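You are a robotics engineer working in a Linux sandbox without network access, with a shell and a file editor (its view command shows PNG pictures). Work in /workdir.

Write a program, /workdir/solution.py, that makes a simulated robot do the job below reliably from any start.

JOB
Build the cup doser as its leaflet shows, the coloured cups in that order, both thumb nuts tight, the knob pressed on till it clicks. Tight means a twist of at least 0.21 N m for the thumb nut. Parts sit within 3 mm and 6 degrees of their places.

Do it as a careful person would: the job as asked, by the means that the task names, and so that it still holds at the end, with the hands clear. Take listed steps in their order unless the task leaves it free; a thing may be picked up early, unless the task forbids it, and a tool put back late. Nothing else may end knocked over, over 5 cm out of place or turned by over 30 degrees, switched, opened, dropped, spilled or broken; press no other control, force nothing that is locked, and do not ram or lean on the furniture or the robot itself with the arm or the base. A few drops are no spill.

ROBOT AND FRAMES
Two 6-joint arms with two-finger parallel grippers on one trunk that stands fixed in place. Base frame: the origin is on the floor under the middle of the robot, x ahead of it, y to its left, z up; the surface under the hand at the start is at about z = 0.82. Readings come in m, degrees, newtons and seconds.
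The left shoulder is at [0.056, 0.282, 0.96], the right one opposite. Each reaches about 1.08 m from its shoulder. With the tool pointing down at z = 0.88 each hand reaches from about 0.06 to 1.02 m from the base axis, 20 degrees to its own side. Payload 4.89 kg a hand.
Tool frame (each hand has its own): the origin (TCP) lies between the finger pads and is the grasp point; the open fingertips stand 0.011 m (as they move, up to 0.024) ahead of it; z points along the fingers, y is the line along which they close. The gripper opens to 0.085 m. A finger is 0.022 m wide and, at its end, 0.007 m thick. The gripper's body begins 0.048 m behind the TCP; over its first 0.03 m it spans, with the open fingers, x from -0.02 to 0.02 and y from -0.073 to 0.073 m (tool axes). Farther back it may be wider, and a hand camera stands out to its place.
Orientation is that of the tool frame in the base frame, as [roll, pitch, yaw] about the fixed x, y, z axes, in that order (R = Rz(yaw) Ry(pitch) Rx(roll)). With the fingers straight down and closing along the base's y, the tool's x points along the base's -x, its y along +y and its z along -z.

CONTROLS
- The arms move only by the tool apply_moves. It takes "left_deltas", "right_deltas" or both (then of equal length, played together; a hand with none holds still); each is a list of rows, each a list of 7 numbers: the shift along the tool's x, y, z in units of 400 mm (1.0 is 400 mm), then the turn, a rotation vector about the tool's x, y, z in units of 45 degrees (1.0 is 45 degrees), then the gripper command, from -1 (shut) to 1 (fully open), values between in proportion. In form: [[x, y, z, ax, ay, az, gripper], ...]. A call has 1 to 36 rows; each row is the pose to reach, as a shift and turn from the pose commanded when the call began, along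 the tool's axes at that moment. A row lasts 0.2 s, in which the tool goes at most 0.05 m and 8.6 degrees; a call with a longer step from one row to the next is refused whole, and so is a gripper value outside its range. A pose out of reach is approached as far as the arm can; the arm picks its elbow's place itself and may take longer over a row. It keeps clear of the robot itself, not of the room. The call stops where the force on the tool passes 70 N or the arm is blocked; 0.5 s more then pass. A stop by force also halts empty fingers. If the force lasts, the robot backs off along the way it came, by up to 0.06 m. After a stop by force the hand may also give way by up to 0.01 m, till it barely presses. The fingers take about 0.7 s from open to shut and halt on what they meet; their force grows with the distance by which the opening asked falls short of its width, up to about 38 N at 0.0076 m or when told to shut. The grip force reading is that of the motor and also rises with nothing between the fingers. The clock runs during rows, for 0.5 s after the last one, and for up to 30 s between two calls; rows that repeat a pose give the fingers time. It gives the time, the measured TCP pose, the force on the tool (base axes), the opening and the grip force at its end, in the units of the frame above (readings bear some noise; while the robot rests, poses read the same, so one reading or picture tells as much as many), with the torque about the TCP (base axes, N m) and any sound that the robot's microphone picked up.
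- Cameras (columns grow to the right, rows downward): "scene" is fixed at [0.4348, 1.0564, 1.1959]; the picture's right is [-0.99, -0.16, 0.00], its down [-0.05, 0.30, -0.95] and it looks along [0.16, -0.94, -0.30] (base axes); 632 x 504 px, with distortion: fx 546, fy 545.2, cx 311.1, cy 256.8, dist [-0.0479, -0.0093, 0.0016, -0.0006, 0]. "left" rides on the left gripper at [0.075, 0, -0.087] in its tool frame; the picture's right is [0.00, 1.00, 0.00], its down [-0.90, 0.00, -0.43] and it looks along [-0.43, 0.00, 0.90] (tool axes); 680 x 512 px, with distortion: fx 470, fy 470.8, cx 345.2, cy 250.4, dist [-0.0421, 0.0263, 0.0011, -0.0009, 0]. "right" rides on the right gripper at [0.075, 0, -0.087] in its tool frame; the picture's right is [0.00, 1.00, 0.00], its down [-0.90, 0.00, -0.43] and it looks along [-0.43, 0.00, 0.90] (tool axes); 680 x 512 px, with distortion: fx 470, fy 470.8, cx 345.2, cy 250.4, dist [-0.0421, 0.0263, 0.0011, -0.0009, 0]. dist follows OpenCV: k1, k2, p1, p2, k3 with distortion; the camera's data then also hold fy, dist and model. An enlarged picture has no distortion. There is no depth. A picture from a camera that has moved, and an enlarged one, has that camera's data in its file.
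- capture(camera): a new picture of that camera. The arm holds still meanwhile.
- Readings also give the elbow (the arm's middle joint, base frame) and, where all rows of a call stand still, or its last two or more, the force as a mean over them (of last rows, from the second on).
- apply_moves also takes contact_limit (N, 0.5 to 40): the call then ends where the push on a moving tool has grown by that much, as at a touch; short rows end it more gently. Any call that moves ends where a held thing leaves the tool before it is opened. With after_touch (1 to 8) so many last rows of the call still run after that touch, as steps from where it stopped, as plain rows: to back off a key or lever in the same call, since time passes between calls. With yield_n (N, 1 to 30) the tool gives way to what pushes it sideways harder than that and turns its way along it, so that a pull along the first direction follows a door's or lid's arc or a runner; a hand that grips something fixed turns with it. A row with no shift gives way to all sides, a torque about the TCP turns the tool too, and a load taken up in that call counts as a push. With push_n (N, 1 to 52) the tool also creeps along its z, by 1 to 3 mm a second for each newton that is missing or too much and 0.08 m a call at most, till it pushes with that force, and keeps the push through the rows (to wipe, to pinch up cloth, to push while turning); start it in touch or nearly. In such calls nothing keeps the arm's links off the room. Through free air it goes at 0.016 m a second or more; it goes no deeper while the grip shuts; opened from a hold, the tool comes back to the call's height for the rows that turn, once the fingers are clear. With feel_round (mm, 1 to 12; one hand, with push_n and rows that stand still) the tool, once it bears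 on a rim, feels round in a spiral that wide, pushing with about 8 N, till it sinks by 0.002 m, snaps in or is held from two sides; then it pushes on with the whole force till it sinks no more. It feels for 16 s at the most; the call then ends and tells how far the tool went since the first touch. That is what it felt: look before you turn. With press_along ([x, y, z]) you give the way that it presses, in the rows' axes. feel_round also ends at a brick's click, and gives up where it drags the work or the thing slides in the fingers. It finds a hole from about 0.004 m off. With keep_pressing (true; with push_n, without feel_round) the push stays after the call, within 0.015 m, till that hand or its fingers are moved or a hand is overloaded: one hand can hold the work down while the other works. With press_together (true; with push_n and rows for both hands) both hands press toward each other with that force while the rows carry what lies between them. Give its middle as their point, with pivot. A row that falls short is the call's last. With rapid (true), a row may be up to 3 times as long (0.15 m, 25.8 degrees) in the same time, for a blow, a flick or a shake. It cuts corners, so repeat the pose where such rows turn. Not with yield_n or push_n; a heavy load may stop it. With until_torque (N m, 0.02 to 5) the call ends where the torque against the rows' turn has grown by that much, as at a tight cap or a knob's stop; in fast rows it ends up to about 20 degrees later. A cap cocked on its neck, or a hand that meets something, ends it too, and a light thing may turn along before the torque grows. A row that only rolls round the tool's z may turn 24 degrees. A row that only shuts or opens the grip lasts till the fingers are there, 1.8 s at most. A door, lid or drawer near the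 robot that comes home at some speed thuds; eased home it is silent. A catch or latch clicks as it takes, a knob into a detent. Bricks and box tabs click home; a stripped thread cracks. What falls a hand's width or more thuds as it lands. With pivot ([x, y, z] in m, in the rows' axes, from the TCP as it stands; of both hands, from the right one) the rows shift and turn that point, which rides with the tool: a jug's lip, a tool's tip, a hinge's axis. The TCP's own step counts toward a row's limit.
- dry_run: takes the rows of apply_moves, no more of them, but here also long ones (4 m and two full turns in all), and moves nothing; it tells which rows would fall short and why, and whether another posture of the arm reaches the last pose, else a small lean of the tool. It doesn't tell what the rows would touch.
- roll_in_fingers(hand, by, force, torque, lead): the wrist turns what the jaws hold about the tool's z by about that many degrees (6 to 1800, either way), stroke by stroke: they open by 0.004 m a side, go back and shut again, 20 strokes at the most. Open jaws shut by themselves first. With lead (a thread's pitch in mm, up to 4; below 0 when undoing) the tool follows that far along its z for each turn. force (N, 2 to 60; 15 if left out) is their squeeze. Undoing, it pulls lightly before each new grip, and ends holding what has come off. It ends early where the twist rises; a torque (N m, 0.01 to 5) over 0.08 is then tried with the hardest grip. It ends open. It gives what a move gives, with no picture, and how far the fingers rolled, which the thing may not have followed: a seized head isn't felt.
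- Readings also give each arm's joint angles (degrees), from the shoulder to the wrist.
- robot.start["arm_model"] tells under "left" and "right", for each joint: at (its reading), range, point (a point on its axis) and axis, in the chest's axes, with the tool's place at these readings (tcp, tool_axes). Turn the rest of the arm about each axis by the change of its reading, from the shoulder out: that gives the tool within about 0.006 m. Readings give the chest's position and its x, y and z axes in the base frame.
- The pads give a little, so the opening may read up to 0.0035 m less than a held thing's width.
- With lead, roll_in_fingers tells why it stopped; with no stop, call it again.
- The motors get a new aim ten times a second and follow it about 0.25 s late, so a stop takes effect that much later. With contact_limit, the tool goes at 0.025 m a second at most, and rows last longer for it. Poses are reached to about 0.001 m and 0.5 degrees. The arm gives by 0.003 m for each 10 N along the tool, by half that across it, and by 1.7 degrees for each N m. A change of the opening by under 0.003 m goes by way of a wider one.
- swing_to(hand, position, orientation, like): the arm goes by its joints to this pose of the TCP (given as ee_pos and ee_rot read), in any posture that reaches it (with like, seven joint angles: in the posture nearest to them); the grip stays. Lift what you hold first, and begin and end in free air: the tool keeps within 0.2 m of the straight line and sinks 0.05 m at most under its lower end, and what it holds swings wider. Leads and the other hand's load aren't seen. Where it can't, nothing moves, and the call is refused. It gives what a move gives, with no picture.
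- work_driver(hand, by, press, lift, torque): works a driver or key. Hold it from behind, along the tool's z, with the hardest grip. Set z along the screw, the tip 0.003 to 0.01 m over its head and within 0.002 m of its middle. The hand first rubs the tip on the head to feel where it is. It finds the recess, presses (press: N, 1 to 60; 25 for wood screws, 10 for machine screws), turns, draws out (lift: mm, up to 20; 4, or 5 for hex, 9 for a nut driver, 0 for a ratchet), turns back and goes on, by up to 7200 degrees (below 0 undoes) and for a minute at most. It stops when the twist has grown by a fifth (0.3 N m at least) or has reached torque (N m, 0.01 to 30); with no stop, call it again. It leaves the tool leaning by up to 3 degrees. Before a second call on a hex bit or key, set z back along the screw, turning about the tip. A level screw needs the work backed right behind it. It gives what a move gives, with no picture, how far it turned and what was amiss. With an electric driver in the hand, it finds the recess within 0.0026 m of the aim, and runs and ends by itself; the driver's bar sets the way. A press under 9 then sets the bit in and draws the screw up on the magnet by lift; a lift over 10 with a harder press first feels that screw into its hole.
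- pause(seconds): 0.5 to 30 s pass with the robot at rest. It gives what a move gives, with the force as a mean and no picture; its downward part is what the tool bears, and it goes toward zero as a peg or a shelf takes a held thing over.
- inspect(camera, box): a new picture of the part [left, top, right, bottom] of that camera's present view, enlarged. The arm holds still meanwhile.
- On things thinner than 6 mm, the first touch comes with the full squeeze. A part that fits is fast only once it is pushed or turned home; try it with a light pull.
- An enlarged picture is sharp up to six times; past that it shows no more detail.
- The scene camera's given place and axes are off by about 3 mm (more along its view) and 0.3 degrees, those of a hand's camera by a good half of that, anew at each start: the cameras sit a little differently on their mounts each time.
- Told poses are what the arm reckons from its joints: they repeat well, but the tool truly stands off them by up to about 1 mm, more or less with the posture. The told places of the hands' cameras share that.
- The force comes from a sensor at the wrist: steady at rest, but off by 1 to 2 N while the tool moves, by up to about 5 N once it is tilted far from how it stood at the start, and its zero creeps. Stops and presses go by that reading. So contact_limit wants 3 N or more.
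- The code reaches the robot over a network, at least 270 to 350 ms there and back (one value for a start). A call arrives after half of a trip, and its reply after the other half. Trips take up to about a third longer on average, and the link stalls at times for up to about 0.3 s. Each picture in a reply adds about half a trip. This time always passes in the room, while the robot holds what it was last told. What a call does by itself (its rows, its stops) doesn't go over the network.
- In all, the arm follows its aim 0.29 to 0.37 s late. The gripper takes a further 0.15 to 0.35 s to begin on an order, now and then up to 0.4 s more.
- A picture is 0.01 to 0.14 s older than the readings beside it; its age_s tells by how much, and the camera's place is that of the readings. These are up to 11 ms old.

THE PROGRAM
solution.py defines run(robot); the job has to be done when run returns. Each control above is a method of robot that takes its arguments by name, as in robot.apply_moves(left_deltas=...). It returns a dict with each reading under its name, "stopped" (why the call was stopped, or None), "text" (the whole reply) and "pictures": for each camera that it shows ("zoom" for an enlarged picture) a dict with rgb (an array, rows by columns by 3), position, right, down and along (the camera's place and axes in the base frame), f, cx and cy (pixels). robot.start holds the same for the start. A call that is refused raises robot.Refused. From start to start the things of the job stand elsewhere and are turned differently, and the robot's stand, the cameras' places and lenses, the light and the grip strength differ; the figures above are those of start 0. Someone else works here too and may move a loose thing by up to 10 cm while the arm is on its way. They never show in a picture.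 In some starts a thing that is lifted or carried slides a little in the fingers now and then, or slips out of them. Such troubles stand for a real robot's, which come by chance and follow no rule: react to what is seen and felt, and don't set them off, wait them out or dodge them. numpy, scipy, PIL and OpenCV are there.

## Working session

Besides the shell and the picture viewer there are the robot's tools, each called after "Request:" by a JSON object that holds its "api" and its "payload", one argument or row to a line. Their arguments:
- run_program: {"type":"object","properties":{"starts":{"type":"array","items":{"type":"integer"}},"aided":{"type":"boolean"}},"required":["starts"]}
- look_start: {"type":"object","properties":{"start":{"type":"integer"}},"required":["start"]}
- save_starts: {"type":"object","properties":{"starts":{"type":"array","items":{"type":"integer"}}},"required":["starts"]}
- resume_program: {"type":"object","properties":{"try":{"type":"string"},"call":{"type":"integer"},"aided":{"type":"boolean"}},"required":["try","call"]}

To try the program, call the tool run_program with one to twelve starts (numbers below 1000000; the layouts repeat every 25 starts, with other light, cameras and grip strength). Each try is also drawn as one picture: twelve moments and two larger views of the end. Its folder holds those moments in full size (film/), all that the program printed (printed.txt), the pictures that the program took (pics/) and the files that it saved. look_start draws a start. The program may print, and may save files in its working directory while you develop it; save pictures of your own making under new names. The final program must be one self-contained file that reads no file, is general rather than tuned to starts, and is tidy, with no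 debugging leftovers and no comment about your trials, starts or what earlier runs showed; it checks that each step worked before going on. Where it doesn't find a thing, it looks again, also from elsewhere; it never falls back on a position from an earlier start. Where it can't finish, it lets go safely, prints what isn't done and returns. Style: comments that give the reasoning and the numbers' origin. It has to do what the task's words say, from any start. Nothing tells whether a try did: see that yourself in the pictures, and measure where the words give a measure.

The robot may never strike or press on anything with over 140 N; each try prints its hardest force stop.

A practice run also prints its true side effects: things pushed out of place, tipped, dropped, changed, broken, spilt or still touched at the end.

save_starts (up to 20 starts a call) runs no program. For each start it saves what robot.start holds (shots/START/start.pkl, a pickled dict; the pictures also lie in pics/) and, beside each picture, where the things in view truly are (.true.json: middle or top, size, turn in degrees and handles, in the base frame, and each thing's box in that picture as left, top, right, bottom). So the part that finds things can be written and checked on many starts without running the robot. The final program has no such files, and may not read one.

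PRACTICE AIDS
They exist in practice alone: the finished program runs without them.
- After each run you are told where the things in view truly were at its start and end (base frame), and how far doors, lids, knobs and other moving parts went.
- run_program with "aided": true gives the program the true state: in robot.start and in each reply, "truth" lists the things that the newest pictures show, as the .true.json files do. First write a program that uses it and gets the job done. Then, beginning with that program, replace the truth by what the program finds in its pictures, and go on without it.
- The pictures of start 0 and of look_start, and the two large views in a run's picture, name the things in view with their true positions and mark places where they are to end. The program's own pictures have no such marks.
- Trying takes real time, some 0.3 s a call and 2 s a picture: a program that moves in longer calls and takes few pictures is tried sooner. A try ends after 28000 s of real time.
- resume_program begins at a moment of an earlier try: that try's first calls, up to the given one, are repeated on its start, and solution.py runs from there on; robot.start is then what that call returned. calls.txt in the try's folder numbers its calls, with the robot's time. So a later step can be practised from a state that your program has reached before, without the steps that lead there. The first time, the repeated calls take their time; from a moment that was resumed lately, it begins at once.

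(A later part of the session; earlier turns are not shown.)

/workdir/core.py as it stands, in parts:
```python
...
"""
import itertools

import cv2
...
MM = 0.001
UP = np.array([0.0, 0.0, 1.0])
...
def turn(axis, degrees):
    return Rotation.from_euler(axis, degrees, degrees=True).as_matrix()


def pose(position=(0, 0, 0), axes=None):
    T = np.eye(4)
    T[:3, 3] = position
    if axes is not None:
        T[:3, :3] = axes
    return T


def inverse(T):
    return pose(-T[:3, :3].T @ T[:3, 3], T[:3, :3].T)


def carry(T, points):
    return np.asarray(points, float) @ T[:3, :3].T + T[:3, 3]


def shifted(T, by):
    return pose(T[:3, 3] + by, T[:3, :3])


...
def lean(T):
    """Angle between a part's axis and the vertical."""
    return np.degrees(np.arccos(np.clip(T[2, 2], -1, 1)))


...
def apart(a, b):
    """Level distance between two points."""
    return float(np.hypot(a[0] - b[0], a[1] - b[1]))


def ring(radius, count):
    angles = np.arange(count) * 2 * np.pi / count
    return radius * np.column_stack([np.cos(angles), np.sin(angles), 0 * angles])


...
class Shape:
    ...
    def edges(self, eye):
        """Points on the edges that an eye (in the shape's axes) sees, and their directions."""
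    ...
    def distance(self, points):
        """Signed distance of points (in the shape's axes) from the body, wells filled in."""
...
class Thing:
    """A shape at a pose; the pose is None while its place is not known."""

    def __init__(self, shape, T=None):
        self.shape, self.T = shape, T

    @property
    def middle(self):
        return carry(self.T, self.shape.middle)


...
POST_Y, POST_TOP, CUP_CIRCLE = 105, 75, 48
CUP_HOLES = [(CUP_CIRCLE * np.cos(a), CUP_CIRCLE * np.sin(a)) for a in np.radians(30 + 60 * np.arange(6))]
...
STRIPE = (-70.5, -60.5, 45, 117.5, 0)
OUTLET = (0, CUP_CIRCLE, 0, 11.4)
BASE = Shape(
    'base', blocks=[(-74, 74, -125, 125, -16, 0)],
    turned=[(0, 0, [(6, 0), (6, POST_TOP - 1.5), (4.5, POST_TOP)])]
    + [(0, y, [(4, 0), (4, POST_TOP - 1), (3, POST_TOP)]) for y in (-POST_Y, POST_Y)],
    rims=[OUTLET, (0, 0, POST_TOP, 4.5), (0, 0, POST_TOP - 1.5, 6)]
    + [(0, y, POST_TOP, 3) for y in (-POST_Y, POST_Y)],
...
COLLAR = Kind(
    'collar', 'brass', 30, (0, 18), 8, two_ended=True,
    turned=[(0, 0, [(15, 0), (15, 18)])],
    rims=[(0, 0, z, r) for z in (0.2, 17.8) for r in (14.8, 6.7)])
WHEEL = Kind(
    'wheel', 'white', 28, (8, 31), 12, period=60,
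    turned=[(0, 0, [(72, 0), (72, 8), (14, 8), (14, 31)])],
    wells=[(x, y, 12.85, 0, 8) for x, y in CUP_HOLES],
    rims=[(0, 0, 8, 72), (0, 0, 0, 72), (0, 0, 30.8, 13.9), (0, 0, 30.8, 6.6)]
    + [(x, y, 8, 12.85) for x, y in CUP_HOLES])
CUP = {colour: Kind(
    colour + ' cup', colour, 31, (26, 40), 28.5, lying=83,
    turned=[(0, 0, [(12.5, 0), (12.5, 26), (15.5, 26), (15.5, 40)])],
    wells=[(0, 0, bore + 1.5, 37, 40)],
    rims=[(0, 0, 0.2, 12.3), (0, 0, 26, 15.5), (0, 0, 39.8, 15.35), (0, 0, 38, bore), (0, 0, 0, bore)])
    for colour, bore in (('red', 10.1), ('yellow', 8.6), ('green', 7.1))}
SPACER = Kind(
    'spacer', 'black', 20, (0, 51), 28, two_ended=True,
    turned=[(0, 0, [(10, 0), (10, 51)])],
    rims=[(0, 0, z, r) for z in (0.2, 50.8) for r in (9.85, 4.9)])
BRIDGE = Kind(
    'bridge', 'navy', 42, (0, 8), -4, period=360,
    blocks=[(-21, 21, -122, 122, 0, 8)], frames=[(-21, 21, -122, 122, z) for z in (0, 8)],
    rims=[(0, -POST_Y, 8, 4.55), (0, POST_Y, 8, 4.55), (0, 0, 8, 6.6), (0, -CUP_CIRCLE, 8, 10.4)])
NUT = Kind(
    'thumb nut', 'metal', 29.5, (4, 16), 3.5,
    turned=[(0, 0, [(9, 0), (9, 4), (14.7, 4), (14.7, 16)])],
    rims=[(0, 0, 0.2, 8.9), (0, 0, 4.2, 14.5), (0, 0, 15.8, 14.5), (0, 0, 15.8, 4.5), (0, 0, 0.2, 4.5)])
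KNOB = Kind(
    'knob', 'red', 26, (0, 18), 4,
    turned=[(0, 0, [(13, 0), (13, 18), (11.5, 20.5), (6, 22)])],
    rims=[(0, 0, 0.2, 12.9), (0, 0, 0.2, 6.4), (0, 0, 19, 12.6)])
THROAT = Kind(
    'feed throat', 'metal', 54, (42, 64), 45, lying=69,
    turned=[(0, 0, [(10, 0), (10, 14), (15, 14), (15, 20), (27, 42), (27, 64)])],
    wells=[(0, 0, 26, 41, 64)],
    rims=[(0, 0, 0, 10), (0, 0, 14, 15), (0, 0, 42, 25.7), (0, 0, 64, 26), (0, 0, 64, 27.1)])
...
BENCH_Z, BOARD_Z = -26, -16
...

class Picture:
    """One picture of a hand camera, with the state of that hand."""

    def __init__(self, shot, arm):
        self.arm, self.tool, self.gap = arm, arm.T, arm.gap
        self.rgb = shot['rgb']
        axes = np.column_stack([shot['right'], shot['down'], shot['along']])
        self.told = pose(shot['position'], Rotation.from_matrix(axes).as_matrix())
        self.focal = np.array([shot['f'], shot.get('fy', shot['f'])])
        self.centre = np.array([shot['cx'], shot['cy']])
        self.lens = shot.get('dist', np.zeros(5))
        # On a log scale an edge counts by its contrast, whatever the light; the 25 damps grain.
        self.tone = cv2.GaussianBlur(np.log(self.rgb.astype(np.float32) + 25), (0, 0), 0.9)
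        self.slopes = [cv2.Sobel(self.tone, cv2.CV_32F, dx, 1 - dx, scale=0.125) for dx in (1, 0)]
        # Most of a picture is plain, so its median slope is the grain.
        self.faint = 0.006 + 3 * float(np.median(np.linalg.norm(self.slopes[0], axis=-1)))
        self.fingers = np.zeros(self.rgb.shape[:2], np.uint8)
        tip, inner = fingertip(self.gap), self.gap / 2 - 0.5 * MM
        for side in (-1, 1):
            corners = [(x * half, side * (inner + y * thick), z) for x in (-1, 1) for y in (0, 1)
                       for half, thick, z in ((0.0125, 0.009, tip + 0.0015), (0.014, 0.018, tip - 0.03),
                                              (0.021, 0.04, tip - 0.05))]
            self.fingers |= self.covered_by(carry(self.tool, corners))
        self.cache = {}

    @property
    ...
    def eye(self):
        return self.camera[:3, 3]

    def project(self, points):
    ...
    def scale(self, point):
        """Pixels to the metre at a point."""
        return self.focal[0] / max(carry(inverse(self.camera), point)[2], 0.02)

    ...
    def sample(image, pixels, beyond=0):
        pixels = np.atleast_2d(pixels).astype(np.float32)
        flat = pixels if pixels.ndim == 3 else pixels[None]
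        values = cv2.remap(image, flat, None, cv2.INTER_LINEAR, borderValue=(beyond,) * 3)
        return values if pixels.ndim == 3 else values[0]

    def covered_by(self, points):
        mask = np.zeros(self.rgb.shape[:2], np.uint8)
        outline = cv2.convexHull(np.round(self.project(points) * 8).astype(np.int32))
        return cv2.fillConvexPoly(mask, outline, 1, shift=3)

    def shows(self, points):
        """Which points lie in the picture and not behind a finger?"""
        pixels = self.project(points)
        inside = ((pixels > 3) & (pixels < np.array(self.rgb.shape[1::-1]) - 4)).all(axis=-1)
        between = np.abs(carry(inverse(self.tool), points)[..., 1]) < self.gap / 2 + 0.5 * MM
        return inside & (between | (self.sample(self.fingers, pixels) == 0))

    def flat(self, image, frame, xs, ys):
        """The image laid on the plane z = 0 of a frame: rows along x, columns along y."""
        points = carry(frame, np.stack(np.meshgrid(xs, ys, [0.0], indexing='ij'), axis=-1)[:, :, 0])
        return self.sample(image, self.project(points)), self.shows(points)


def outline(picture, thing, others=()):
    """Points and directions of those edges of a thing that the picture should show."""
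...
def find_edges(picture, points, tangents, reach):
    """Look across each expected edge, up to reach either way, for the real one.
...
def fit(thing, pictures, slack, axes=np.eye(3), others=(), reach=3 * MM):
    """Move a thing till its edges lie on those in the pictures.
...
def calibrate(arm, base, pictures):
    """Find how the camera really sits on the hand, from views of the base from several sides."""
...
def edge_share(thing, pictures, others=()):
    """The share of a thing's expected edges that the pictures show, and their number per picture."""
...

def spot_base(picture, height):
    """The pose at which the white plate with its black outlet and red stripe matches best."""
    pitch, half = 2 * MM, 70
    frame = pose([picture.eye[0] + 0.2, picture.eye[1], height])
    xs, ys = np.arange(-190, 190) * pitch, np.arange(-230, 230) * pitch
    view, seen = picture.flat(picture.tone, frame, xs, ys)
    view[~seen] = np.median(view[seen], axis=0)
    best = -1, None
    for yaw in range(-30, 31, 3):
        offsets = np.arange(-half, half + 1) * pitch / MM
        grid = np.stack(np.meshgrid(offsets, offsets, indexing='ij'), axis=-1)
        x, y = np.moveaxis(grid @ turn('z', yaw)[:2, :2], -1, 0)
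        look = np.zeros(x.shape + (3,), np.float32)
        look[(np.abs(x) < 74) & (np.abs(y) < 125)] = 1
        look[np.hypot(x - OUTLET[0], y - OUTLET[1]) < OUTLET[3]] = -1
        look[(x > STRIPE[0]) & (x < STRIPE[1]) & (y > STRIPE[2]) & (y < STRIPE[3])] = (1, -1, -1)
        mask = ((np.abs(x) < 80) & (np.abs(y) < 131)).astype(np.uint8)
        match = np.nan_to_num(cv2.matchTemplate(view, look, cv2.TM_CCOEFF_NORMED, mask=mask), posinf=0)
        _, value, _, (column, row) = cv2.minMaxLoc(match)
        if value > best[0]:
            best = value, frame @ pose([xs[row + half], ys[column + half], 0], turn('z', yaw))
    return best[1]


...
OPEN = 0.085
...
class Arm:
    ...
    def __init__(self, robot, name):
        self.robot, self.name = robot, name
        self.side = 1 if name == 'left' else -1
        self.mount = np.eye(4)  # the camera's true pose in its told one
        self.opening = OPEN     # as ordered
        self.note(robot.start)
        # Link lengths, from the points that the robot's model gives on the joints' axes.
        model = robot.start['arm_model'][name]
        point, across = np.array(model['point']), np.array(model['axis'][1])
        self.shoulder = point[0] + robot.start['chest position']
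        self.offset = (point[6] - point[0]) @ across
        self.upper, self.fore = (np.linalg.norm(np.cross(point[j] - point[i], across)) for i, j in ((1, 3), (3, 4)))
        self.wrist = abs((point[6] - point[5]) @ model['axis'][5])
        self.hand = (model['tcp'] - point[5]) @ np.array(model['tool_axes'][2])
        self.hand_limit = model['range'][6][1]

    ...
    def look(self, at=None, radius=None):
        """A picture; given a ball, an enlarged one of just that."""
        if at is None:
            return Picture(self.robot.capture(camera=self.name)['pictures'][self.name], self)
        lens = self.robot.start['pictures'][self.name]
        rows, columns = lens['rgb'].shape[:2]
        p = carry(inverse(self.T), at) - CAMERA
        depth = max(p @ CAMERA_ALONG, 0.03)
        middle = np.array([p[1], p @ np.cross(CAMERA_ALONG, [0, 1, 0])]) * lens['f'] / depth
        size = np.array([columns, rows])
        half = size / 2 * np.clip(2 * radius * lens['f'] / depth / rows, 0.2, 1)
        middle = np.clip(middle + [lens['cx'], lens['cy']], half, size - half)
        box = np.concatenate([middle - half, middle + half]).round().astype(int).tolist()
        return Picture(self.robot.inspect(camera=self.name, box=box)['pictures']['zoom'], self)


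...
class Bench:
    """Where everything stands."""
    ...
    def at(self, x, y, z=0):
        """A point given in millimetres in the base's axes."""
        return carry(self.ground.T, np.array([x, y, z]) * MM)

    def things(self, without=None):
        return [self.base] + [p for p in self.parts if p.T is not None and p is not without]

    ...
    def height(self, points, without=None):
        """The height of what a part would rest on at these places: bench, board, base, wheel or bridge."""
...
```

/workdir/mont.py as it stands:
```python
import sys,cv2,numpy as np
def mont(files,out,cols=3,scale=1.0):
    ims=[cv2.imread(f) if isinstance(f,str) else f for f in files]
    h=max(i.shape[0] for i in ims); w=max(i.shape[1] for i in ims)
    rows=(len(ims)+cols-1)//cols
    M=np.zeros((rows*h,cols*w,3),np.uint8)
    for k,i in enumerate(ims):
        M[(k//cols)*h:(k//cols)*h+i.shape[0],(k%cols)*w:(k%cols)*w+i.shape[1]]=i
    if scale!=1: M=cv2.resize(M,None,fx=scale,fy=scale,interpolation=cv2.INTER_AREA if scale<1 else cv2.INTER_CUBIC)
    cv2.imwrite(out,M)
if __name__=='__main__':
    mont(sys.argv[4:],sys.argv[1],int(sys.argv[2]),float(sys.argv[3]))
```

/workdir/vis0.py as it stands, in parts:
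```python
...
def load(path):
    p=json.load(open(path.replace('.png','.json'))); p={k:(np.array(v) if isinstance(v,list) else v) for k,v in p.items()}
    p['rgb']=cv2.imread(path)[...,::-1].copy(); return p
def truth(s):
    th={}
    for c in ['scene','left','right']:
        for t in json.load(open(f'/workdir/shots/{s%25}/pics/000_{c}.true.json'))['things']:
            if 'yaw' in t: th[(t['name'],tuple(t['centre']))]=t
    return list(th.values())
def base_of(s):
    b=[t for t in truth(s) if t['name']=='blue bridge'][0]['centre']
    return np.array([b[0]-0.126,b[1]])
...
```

```bash
cd /workdir; cat > ds.py <<'E'
import pickle,glob,re,time,sys
from core import *
from vis0 import truth, base_of
from mont import mont
class FA:
    def __init__(s,name): s.name=name; s.mount=np.eye(4); s.white=np.ones(3)
KIND={'brass collar':COLLAR,'cup wheel':WHEEL,'black spacer':SPACER,'blue bridge':BRIDGE,'thumb nut':NUT,'spindle knob':KNOB,'feed throat':THROAT,**{c+' dose cup':CUP[c] for c in CUP}}
def loadrun(path):
    d=pickle.load(open(path+'/rec.pkl','rb')); s=int(re.search(r'start(\d+)',path).group(1))
    rec=d if isinstance(d,list) else d['rec']
    arms={n:FA(n) for n in('left','right')}; pics=[]
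    for r in rec:
        a=arms[r['hand']]; a.T=r['T']; a.gap=r['gap']; p=Picture(r['shot'],a); p.tag=r['tag']; pics.append(p)
    b=base_of(s); base=Thing(BASE,pose([*b,0.846]))
    for n,a in arms.items():
        cal=[p for p in pics if p.tag=='cal' and p.arm is a]
        calibrate(a,base,cal)
        if 'white_of' in globals(): a.white=white_of(base,cal)
    return s,Bench(base),pics
def draw(p,things,others=(),box=None,k=1):
    im=cv2.resize(p.rgb[...,::-1],None,fx=k,fy=k,interpolation=cv2.INTER_CUBIC)
    for t in things:
        P,tg=outline(p,t,others)
        if len(P)<4: continue
        _,miss,clear=find_edges(p,P,tg,0.7*MM)
        for uv,c in zip((p.project(P)+.5)*k-.5,clear): cv2.circle(im,tuple(np.round(uv*16).astype(int)),16,(0,255,0) if c>.5 else (255,0,255),-1,cv2.LINE_AA,4)
    if box is not None:
        c=(p.project(things[0].middle)*k).astype(int); h=int(box*p.scale(things[0].middle)*k)
        im=cv2.copyMakeBorder(im,h+500,h+500,h+500,h+500,0)[c[1]+500:c[1]+500+2*h,c[0]+500:c[0]+500+2*h]
    return im[::-1,::-1].copy()
E
python3 - <<'E'
from ds import *
st={}
for path in sorted(glob.glob('runs/00[67]_*')):
    s,bench,pics=loadrun(path)
    for n in('left','right'):
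        w=np.median([p.sample(p.rgb,p.project(bench.at(np.array(-30),0)+ring(0.02,12))) for p in pics if p.tag=='cal' and p.arm.name==n],axis=(0,1))
        print(s,n,w,end=' ')
        for p in pics:
            if p.tag!='survey' or p.arm.name!=n: continue
            rgb=p.rgb/(w/w.mean()); tone=np.log(rgb+25)
            items=[(t['name'],KIND[t['name']],np.array(t['centre'])) for t in truth(s) if t['name'] in KIND and t['tilt']==0 and t['name']!='cup wheel']
            for nm,k,c in items:
                if not p.shows(c[None])[0]: continue
                m=p.covered_by(c+(k.hull-k.middle)*0.8)&(p.fingers==0)
                st.setdefault(nm,[]).append(tone[m>0])
            for nm,c in (('board',bench.at(-40,200,-16)),('board',bench.at(-40,-160,-16)),('table',bench.at(100,520,-26)),('table',bench.at(280,-300,-26))):
                if p.shows(c[None])[0]: st.setdefault(nm,[]).append(tone[p.covered_by(c+ring(0.012,8))>0])
    print()
for nm,v in st.items():
    t=np.vstack(v); f=lambda x:np.percentile(x,[3,15,50,85,97]).round(2)
    print('%-16s'%nm,'R-G',f(t[:,0]-t[:,1]),'G-B',f(t[:,1]-t[:,2]),'L',f(t.mean(1)))
E
```

```text
15 left [212.5 217.  233. ] 15 right [206.  208.5 215. ] 
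23 left [218. 212. 214.] 23 right [212.5 216.  218. ] 
3 left [190. 200. 220.] 3 right [184.5 179.  185.5] 
9 left [203.5 199.5 193.5] 9 right [203.  197.  188.5] 
29 left [178.5 177.5 184.5] 29 right [195.5 191.  197.5] 
33 left [190. 196. 203.] 33 right [201.  204.5 213.5] 
46 left [182.  182.  184.5] 46 right [192.5 199.  207. ] 
47 left [206.  211.5 220. ] 47 right [183.5 181.5 183.5] 
blue bridge      R-G [-0.15 -0.14 -0.12 -0.1  -0.09] G-B [-0.3  -0.28 -0.26 -0.24 -0.1 ] L [4.08 4.45 4.55 4.61 4.65]
board            R-G [-0.16 -0.15 -0.14 -0.13 -0.02] G-B [-0.15 -0.14 -0.13 -0.12  0.21] L [4.68 4.81 4.91 5.01 5.1 ]
brass collar     R-G [-0.03  0.06  0.16  0.18  0.19] G-B [-0.03  0.26  0.52  0.59  0.62] L [3.65 4.08 4.77 5.21 5.36]
black spacer     R-G [-0.11 -0.07 -0.01  0.01  0.03] G-B [-0.12 -0.09 -0.04  0.    0.03] L [3.3  3.77 4.17 4.48 4.69]
table            R-G [-0.01 -0.01 -0.    0.    0.01] G-B [-0.03 -0.03 -0.02 -0.01 -0.  ] L [5.05 5.17 5.29 5.35 5.46]
yellow dose cup  R-G [0.   0.06 0.09 0.11 0.13] G-B [0.1  0.54 0.89 1.1  1.24] L [3.71 4.01 4.66 5.02 5.16]
red dose cup     R-G [0.01 0.36 0.8  1.01 1.12] G-B [-0.11 -0.05  0.01  0.06  0.09] L [3.59 3.82 4.3  4.66 4.86]
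green dose cup   R-G [-0.62 -0.56 -0.49 -0.38 -0.17] G-B [0.06 0.22 0.33 0.38 0.41] L [3.53 3.92 4.59 4.86 4.98]
feed throat      R-G [-0.08 -0.    0.04  0.06  0.07] G-B [-0.1  -0.02  0.02  0.05  0.07] L [4.07 4.77 5.09 5.39 5.55]
thumb nut        R-G [-0.1  -0.02 -0.01 -0.    0.01] G-B [-0.12 -0.05 -0.01  0.01  0.01] L [4.01 4.69 5.14 5.53 5.62]
spindle knob     R-G [0.53 0.68 0.88 1.03 1.09] G-B [-0.07 -0.    0.04  0.07  0.08] L [4.01 4.32 4.57 4.77 4.92]
```

```bash
cd /workdir/src; python3 - <<'E'
s=open('c_vision.py').read()
i=s.index('def spot_base')
s=s[:i]
s=s.replace("""        self.cache = {}
""","")
s=s.replace("""    @property
    def camera(self):""","""    @functools.cached_property
    def likeness(self):
        \"\"\"For each colour of the kit, how like it each pixel is, from 0 to 1.

        The limits lie between the values that parts, board and bench show once the
        base's white plate is made neutral.
        \"\"\"
        rgb = cv2.GaussianBlur(self.rgb.astype(np.float32), (0, 0), 1.0) / self.arm.white.astype(np.float32)
        red, green, blue = np.moveaxis(np.log(rgb + 10), -1, 0)
        warm, sunny, light = red - green, green - blue, (red + green + blue) / 3
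        grey = ramp(np.abs(warm), 0.17, 0.1) * ramp(np.abs(sunny), 0.2, 0.12)
        gold = warm / np.maximum(sunny, 0.05)
        return {
            'red': ramp(warm, 0.25, 0.5) * ramp(sunny, 0.45, 0.25),
            'yellow': ramp(sunny, 0.3, 0.55) * ramp(warm, -0.2, -0.08) * ramp(gold, 0.24, 0.16),
            'brass': ramp(sunny, 0.15, 0.3) * ramp(gold, 0.12, 0.2) * ramp(gold, 0.9, 0.6),
            'green': ramp(warm, -0.2, -0.35) * ramp(sunny, 0.02, 0.15),
            'navy': ramp(sunny, -0.19, -0.27) * ramp(warm, -0.32, -0.24),
            'black': grey * ramp(light, 4.75, 4.35),
            'white': grey * ramp(light, 4.8, 5.15),
            'metal': grey}

    @functools.cached_property
    def rough_edges(self):
        \"\"\"Widened edges at about a pixel to the millimetre, in 8 maps by direction, and the scale.\"\"\"
        shrink = min(1.0, 1100 / self.scale(self.aim))
        tone = cv2.resize(self.tone, None, fx=shrink, fy=shrink, interpolation=cv2.INTER_AREA)
        gx, gy = (cv2.Sobel(tone, cv2.CV_32F, dx, 1 - dx, scale=0.125) for dx in (1, 0))
        seen = cv2.resize(cv2.dilate(self.fingers, None), tone.shape[1::-1], interpolation=cv2.INTER_NEAREST) == 0
        maps = []
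        for angle in np.arange(8) * np.pi / 8:
            c, s = np.float32([np.cos(angle), np.sin(angle)])
            true = np.maximum(np.linalg.norm(gx * c + gy * s, axis=-1) - np.linalg.norm(gy * c - gx * s, axis=-1), 0)
            clear = cv2.GaussianBlur(cv2.dilate(true ** 2 / (true ** 2 + 0.045 ** 2), None), (0, 0), 1.0)
            # An expected edge that is missing counts against a pose; a hidden one does not count.
            maps.append(np.pad((clear - 0.3) * seen, 1))
        return np.array(maps), shrink

    @property
    def camera(self):""")
s=s.replace("""    def __init__(self, shot, arm):
        self.arm, self.tool, self.gap = arm, arm.T, arm.gap
""","""    def __init__(self, shot, arm, aim=None):
        self.arm, self.tool, self.gap = arm, arm.T, arm.gap
""")
s=s.replace("""        self.lens = shot.get('dist', np.zeros(5))
""","""        self.lens = shot.get('dist', np.zeros(5))
        self.aim = carry(self.told, [0, 0, 0.33]) if aim is None else aim
""")
s=s.replace("""class Picture:""","""def ramp(value, none, full):
    return np.clip((value - none) / (full - none), 0, 1)


class Picture:""")
s+='''def white_of(base, pictures):
    """The colour cast of a camera, read off the base's white plate."""
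    points = carry(base.T, ring(0.045, 24) * [1, 1.8, 1])
    white = np.median([picture.sample(picture.rgb, picture.project(points)) for picture in pictures], axis=(0, 1))
    return white / white.mean()


'''
open('c_vision.py','w').write(s)
s=open('a_head.py').read().replace("import itertools\n","import functools\nimport itertools\n"); open('a_head.py','w').write(s)
s=open('d_arm.py').read()
s=s.replace("['pictures']['zoom'], self)","['pictures']['zoom'], self, at)")
s=s.replace("        self.opening = OPEN     # as ordered\n","        self.white = np.ones(3)  # its colour cast\n        self.opening = OPEN     # as ordered\n")
open('d_arm.py','w').write(s)
E
cat > f_find.py <<'E'
# ---------------------------------------------------------------- finding things

PITCH = 2 * MM  # of the views from above


def from_above(pictures, image_of, frame, xs, ys):
    """The pictures laid on the plane z = 0 of a frame, one layer each; NaN where one sees nothing."""
    layers = []
    for picture in pictures:
        view, seen = picture.flat(image_of(picture), frame, xs, ys)
        view[~seen] = np.nan
        layers.append(view)
    return np.array(layers)


def merged(layers):
    """The mean of the layers that see a place; elsewhere the mean of all."""
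    count = np.isfinite(layers).sum(axis=0)
    return np.where(count > 0, np.nansum(layers, axis=0) / np.maximum(count, 1), np.nanmean(layers)).astype(np.float32)


def base_look(x, y):
    look = np.zeros(x.shape + (3,))
    look[(np.abs(x) < 74) & (np.abs(y) < 125)] = 1
    look[np.hypot(x - OUTLET[0], y - OUTLET[1]) < OUTLET[3]] = -1
    look[(x > STRIPE[0]) & (x < STRIPE[1]) & (y > STRIPE[2]) & (y < STRIPE[3])] = (1, -1, -1)
    return look, (np.abs(x) < 80) & (np.abs(y) < 131)


def wheel_look(x, y):
    holes = np.any([np.hypot(x - a, y - b) < 12.85 for a, b in CUP_HOLES], axis=0)
    return (np.hypot(x, y) < 72) - 2.0 * holes, np.hypot(x, y) < 80


def bridge_look(x, y):
    holes = (np.hypot(x, y + CUP_CIRCLE) < 10.4) | (np.hypot(x, y) < 6.6)
    return ((np.abs(x) < 21) & (np.abs(y) < 122)) - 1.0 * holes, (np.abs(x) < 29) & (np.abs(y) < 130)


def spot(pictures, image_of, frame, look_of, yaws):
    """The pose in the plane z = 0 of a frame at which a flat pattern matches best."""
    half = 68
    xs, ys = np.arange(-150, 200) * PITCH, np.arange(-340, 340) * PITCH
    view = merged(from_above(pictures, image_of, frame, xs, ys))
    # A trace of ripple keeps the match defined where the view is blank.
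    view += np.random.default_rng(0).normal(0, 0.03, view.shape).astype(np.float32)
    offsets = np.arange(-half, half + 1) * PITCH / MM
    grid = np.stack(np.meshgrid(offsets, offsets, indexing='ij'), axis=-1)
    found = []
    for yaw in yaws:
        look, mask = look_of(*np.moveaxis(grid @ turn('z', yaw)[:2, :2], -1, 0))
        match = cv2.matchTemplate(view, look.astype(np.float32), cv2.TM_CCOEFF_NORMED, mask=mask.astype(np.uint8))
        _, value, _, (column, row) = cv2.minMaxLoc(np.nan_to_num(match, posinf=0))
        found.append((value, frame @ pose([xs[row + half], ys[column + half], 0], turn('z', yaw))))
    return max(found, key=lambda item: item[0])[1]


def find_flat(bench, kind, pictures):
    """The wheel or the bridge where it matches best, and how well (0 to 1)."""
    if kind is WHEEL:
        T = spot(pictures, lambda p: p.tone.mean(axis=-1), shifted(bench.ground.T, (BOARD_Z + 8) * MM * UP),
                 wheel_look, range(-30, 30, 6))
        options = [T]
    else:
        T = spot(pictures, lambda p: p.likeness['navy'], bench.ground.T, bridge_look, range(-90, 90, 4))
        options = [T, T @ pose(axes=turn('z', 180))]
    found = []
    for T, z in itertools.product(options, (BENCH_Z, BOARD_Z, BOARD_Z + 12)):  # the last: on the bridge's rests
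        thing = Thing(kind, pose([T[0, 3], T[1, 3], bench.at(0, 0, z)[2]], T[:3, :3]))
        fit(thing, pictures, (10, 10, 2, 2, 2, 5), reach=5 * MM)
        found.append((thing, edge_share(thing, pictures)[0]))
    return max(found, key=lambda item: item[1])


def oddness(picture):
    """How much each pixel stands out from its surroundings, from 0 to 1."""
    small = cv2.resize(picture.rgb, None, fx=0.25, fy=0.25, interpolation=cv2.INTER_AREA)
    window = int(0.1 * picture.scale(picture.aim) / 8) * 2 + 1  # wider than any round part
    around = cv2.resize(cv2.medianBlur(small, min(window, 99)), picture.rgb.shape[1::-1])
    return ramp(np.abs(picture.tone - np.log(around.astype(np.float32) + 25)).max(axis=-1), 0.04, 0.25)


def suspects(bench, kind, pictures, count, without=None):
    """Places where there is most of a kind's colour that no known thing accounts for."""
    def evidence(picture):
        image = picture.likeness[kind.colour]
        if kind.colour in ('metal', 'black'):  # bench and shadows are grey too
            image = image * oddness(picture)
        for thing in bench.things(without):
            if thing.shape.size < 0.06:
                image = image * (1 - cv2.dilate(picture.covered_by(carry(thing.T, thing.shape.hull)), None))
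        return image

    frame = shifted(bench.ground.T, -8 * MM * UP)
    xs, ys = np.arange(-55, 180) * PITCH, np.arange(-320, 321) * PITCH
    layers = from_above(pictures, evidence, frame, xs, ys)
    view = merged(layers) * np.isfinite(layers).any(axis=0)
    points = carry(frame, np.stack(np.meshgrid(xs, ys, [0.0], indexing='ij'), axis=-1)[:, :, 0])
    for fixture in bench.fixtures:
        view[fixture.shape.distance(carry(inverse(fixture.T), points)) < 3 * MM] = 0
    view[np.ix_(xs > 0.24, ys > -0.15)] = 0  # the bench ends there
    # A blob of the part's size stands out from this filter; long edges and wide areas do so less.
    sigma = 0.5 * kind.size / PITCH
    view = cv2.GaussianBlur(view, (0, 0), sigma) - 0.8 * cv2.GaussianBlur(view, (0, 0), 2.2 * sigma)
    places = []
    while len(places) < count and view.max() > 0.03:
        row, column = np.unravel_index(view.argmax(), view.shape)
        places.append(points[row, column])
        cv2.circle(view, (int(column), int(row)), int((kind.size + 4 * MM) / PITCH), 0, -1)
    return places


def colour_match(thing, pictures):
    """How well a thing's outline is filled with its colour, and holds all of it (0 to 1)."""
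    values, kind = [], thing.shape
    for picture in pictures:
        if picture.shows(thing.middle[None])[0]:
            body = picture.covered_by(carry(thing.T, kind.hull))
            away = cv2.distanceTransform(1 - body, cv2.DIST_L2, 3) / picture.scale(thing.middle)
            like, free = picture.likeness[kind.colour], picture.fingers == 0
            halo = (away > 1.5 * MM) & (away < 7 * MM) & free
            spill = like[halo].mean() if halo.any() and kind.colour not in ('metal', 'white') else 0
            values.append(min(like[(body > 0) & free].sum() / max((body * free).sum(), 1) / 0.7, 1) * (1 - spill))
    return float(np.mean(values)) if values else 0.0


def resting_heights(bench, kind, axes, places, without):
    """The heights of a part's middle when it is let down at these places."""
    hull = (kind.hull - kind.middle) @ axes.T
    return (bench.height(places[:, None] + hull, without) - hull[:, 2]).max(axis=1)


def recognise(bench, kind, near, pictures, spread=16 * MM, without=None):
    """The pose of a round part near a point that the pictures bear out best, and how well (0 to 1)."""
    pictures = [p for p in pictures if p.shows(near[None])[0]]
    offsets = np.arange(-spread, spread + 1e-6, 2 * MM)
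    places = near + np.array([(x, y, 0) for x in offsets for y in offsets])
    others = bench.things(without)

    def best_place(axes):
        middles = places.copy()
        middles[:, 2] = resting_heights(bench, kind, axes, places, without)
        centre = np.array([near[0], near[1], np.median(middles[:, 2])])
        thing, total = Thing(kind, pose(centre - axes @ kind.middle, axes)), np.zeros(len(places))
        for picture in pictures:
            points, tangents = kind.edges(carry(inverse(thing.T), picture.eye))
            points = carry(thing.T, points)
            pixels = picture.project(points)
            dx, dy = (picture.project(points + MM * tangents @ axes.T) - pixels).T
            direction = np.round(np.arctan2(dx, -dy) * 8 / np.pi).astype(int) % 8
            maps, shrink = picture.rough_edges
            moved = pixels + (picture.project(middles) - picture.project(centre))[:, None]
            index = np.clip((moved + 0.5) * shrink + 1, 0, np.array(maps.shape[:0:-1]) - 1).astype(int)
            total += maps[direction, index[..., 1], index[..., 0]].sum(axis=1) / np.sqrt(len(points))
        return total.max(), pose(middles[total.argmax()] - axes @ kind.middle, axes)

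    def judged(T):
        thing = fit(Thing(kind, T), pictures, (4, 4, 2, 8, 8, 8), others=others, reach=2.5 * MM)
        share, count = edge_share(thing, pictures, others)
        aloft = thing.middle[2] - resting_heights(bench, kind, thing.T[:3, :3], thing.middle[None], without)[0]
        match = colour_match(thing, pictures) / (1 + (aloft / (6 * MM)) ** 2)
        # Of two poses that fit equally well, the one that explains more edges is the better.
        return (share - 0.2) * np.sqrt(count) * match, thing, share * match

    def best_of(leans, yaw_step, keep):
        found = []
        for angle in leans:
            if angle <= 90 or not kind.two_ended:
                yaws = range(0, 360, yaw_step) if angle % 180 else [0]
                rough = sorted((best_place(turn('z', yaw) @ turn('y', angle)) for yaw in yaws), key=lambda r: -r[0])
                found += rough[:1] + [r for r in rough if r[1][:3, 2] @ rough[0][1][:3, 2] < 0][:1]
        return [judged(T) for _, T in sorted(found, key=lambda r: -r[0])[:keep]]

    if not pictures:
        return None, 0.0
    found = best_of((0, 180, kind.lying), 15, 4)
    # On a step, such as the board's edge, a part may lean at any angle.
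    if np.ptp(bench.height(near + ring(spread + kind.size / 2, 12), without)) > 0:
        found += best_of((15, 30, 45, 60, 105, 135, 160), 30, 4)
    return max(found, key=lambda item: item[0])[1:]


E
cd ..; cat src/[a-f]_*.py > core.py; cat > t_survey.py <<'E'
from ds import *
def err(th,s):
    c=[t for t in truth(s) if KIND.get(t['name']) is th.shape]
    if not c: return 'no truth'
    t=min(c,key=lambda t:np.linalg.norm(th.middle-t['centre'])); e=np.linalg.norm(th.middle-t['centre'])*1e3
    l=lean(th.T); dl=abs(l-t['tilt']); dl=min(dl,abs(180-l-t['tilt'])) if th.shape.two_ended else dl
    return ('%.0f'%e if e<10 else 'X')+('(lean %d/%d)'%(l,t['tilt']) if e<10 and dl>8 else '')
for path in sys.argv[1:]:
    s,bench,pics=loadrun(path); sv=[p for p in pics if p.tag=='survey']; t0=time.time(); out=[]
    for kind in (WHEEL,BRIDGE,*CUP.values(),KNOB,COLLAR,SPACER,THROAT,NUT):
        mine=[p for p in bench.parts if p.shape is kind]
        if kind.period: found=[find_flat(bench,kind,sv)]
        else: found=[recognise(bench,kind,q,sv) for q in suspects(bench,kind,sv,len(mine)+(8 if kind.colour=='metal' else 3))]
        order={id(f[0]):i for i,f in enumerate(found)}
        found=sorted([f for f in found if f[0] is not None],key=lambda f:-f[1])
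        keep=[]
        for f in found:
            if all(apart(f[0].middle,k[0].middle)>0.02 for k in keep): keep.append(f)
        for p,f in zip(mine,keep): p.T=f[0].T
        out.append(kind.name.split()[0]+' '+' '.join('%.2f:%s#%d'%(f[1],err(f[0],s),order[id(f[0])]) for f in keep[:len(mine)+1]))
    print(s,'%.0fs'%(time.time()-t0),' | '.join(out),flush=True)
E
python3 t_survey.py runs/007_* & python3 t_survey.py runs/006_*; wait
```

```text
29 46s wheel 0.88:2#0 | bridge 0.74:1#0 | red 0.83:2#0 0.77:2#2 0.33:X#1 | yellow 0.84:2#0 0.71:2#1 | green 0.75:2#1 0.72:1#0 0.09:X#2 | knob 0.68:2#3 0.11:X#2 | collar 0.81:1#0 | spacer 0.63:2#4 0.56:1#1 0.06:X#3 | feed 0.73:3#3 0.52:X#4 | thumb 0.38:X#6 0.31:X#2 0.31:X#0
15 50s wheel 0.78:3#0 | bridge 0.67:1#0 | red 0.82:2#2 0.64:2#0 0.22:X#1 | yellow 0.78:1#1 0.70:1#0 | green 0.79:2#0 0.71:2#1 | knob 0.81:1#0 0.22:X#3 | collar 0.81:2#1 | spacer 0.73:1#0 0.69:1#1 0.16:X#2 | feed 0.71:1#1 0.32:X#0 | thumb 0.80:2#6 0.27:X#0 0.27:X#3
33 44s wheel 0.88:3#0 | bridge 0.79:2#0 | red 0.85:1#2 0.84:0#0 0.36:X#1 | yellow 0.90:1#0 0.75:1#1 | green 0.81:1#0 0.72:1#1 0.11:X#4 | knob 0.72:3#0 0.11:X#1 | collar 0.77:2#0 | spacer 0.62:2#2 0.59:1#0 0.16:X#3 | feed 0.74:1#0 0.54:X#3 | thumb 0.35:X#0 0.34:X#9 0.28:X#6
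23 46s wheel 0.84:1#0 | bridge 0.50:1#0 | red 0.72:1#0 0.65:2#2 0.19:X#1 | yellow 0.59:2#0 0.36:2#1 0.19:X#4 | green 0.66:1#1 0.65:2#0 | knob 0.84:1#0 0.12:X#1 | collar 0.84:1#2 | spacer 0.69:1#0 0.63:2#1 0.16:X#2 | feed 0.60:2#2 0.27:X#4 | thumb 0.30:X#3 0.25:9(lean 2/47)#8 0.24:X#5
46 46s wheel 0.85:3#0 | bridge 0.75:4#0 | red 0.81:2#2 0.76:1#0 0.23:X#1 | yellow 0.87:1#1 0.84:2#0 0.08:X#2 | green 0.79:2#1 0.77:2#0 | knob 0.71:3#0 0.08:X#1 | collar 0.70:2#0 0.04:X#2 | spacer 0.60:1#0 0.57:2#1 0.23:X#4 | feed 0.56:X#0 0.47:X#1 | thumb 0.77:2#8 0.41:X#3 0.30:X#4
3 44s wheel 0.84:1#0 | bridge 0.67:1#0 | red 0.83:1#0 0.82:1#1 0.28:X#2 | yellow 0.89:1#1 0.71:1#0 | green 0.83:1#1 0.77:1#0 0.07:X#3 | knob 0.81:1#0 0.19:X#3 | collar 0.75:0#2 | spacer 0.78:2#0 0.75:1#1 0.19:X#2 | feed 0.42:X#4 0.38:X#0 | thumb 0.73:1#0 0.37:X#8 0.29:X#5
9 43s wheel 0.77:2#0 | bridge 0.77:1#0 | red 0.74:2#2 0.61:1#0 0.27:X#1 | yellow 0.73:2#1 0.69:1#0 0.04:X#2 | green 0.75:2#0 0.72:1#1 0.14:X#4 | knob 0.73:2#0 0.14:X#2 | collar 0.81:2#0 | spacer 0.63:1#0 0.60:2#1 0.13:X#2 | feed 0.54:2#1 0.34:X#0 | thumb 0.53:X#9 0.40:X#1 0.32:X#2
47 46s wheel 0.92:2#0 | bridge 0.78:2#0 | red 0.83:2#0 0.58:1#1 0.16:X#2 | yellow 0.78:3#1 0.51:4#0 0.10:X#3 | green 0.83:2#1 0.79:2#0 | knob 0.67:2(lean 179/0)#0 0.12:X#2 | collar 0.77:1#1 | spacer 0.65:2#1 0.63:1#0 0.05:X#2 | feed 0.51:X#5 0.37:X#2 | thumb 0.37:X#0 0.31:X#8 0.27:X#1
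```

```bash
cd /workdir; ls . src; python3 - <<'E'
from ds import *
ims=[]
for path in ('runs/007_start29','runs/007_start46','runs/007_start47'):
    s,bench,pics=loadrun(path); sv=[p for p in pics if p.tag=='survey']
    frame = shifted(bench.ground.T, -8 * MM * UP)
    xs, ys = np.arange(-55, 150) * PITCH, np.arange(-320, 100) * PITCH
    a=merged(from_above(sv,lambda p:p.rgb.astype(np.float32),frame,xs,ys))[::-1,::-1,::-1].astype(np.uint8)
    b=merged(from_above(sv,lambda p:p.likeness['metal']*oddness(p),frame,xs,ys))[::-1,::-1]
    ims+=[a,cv2.cvtColor((b*255).astype(np.uint8),cv2.COLOR_GRAY2BGR)]
mont(ims,'v/m.png',2,1.9)
E
```

```text
.:
core.py
ds.py
lib0.py
mont.py
p1.py
p2.py
p3.py
pics
runs
shots
solution.py
src
start0
t_survey.py
tab.py
v
vis0.py

src:
a_head.py
b_shapes.py
c_vision.py
d_arm.py
e_bench.py
f_find.py
```

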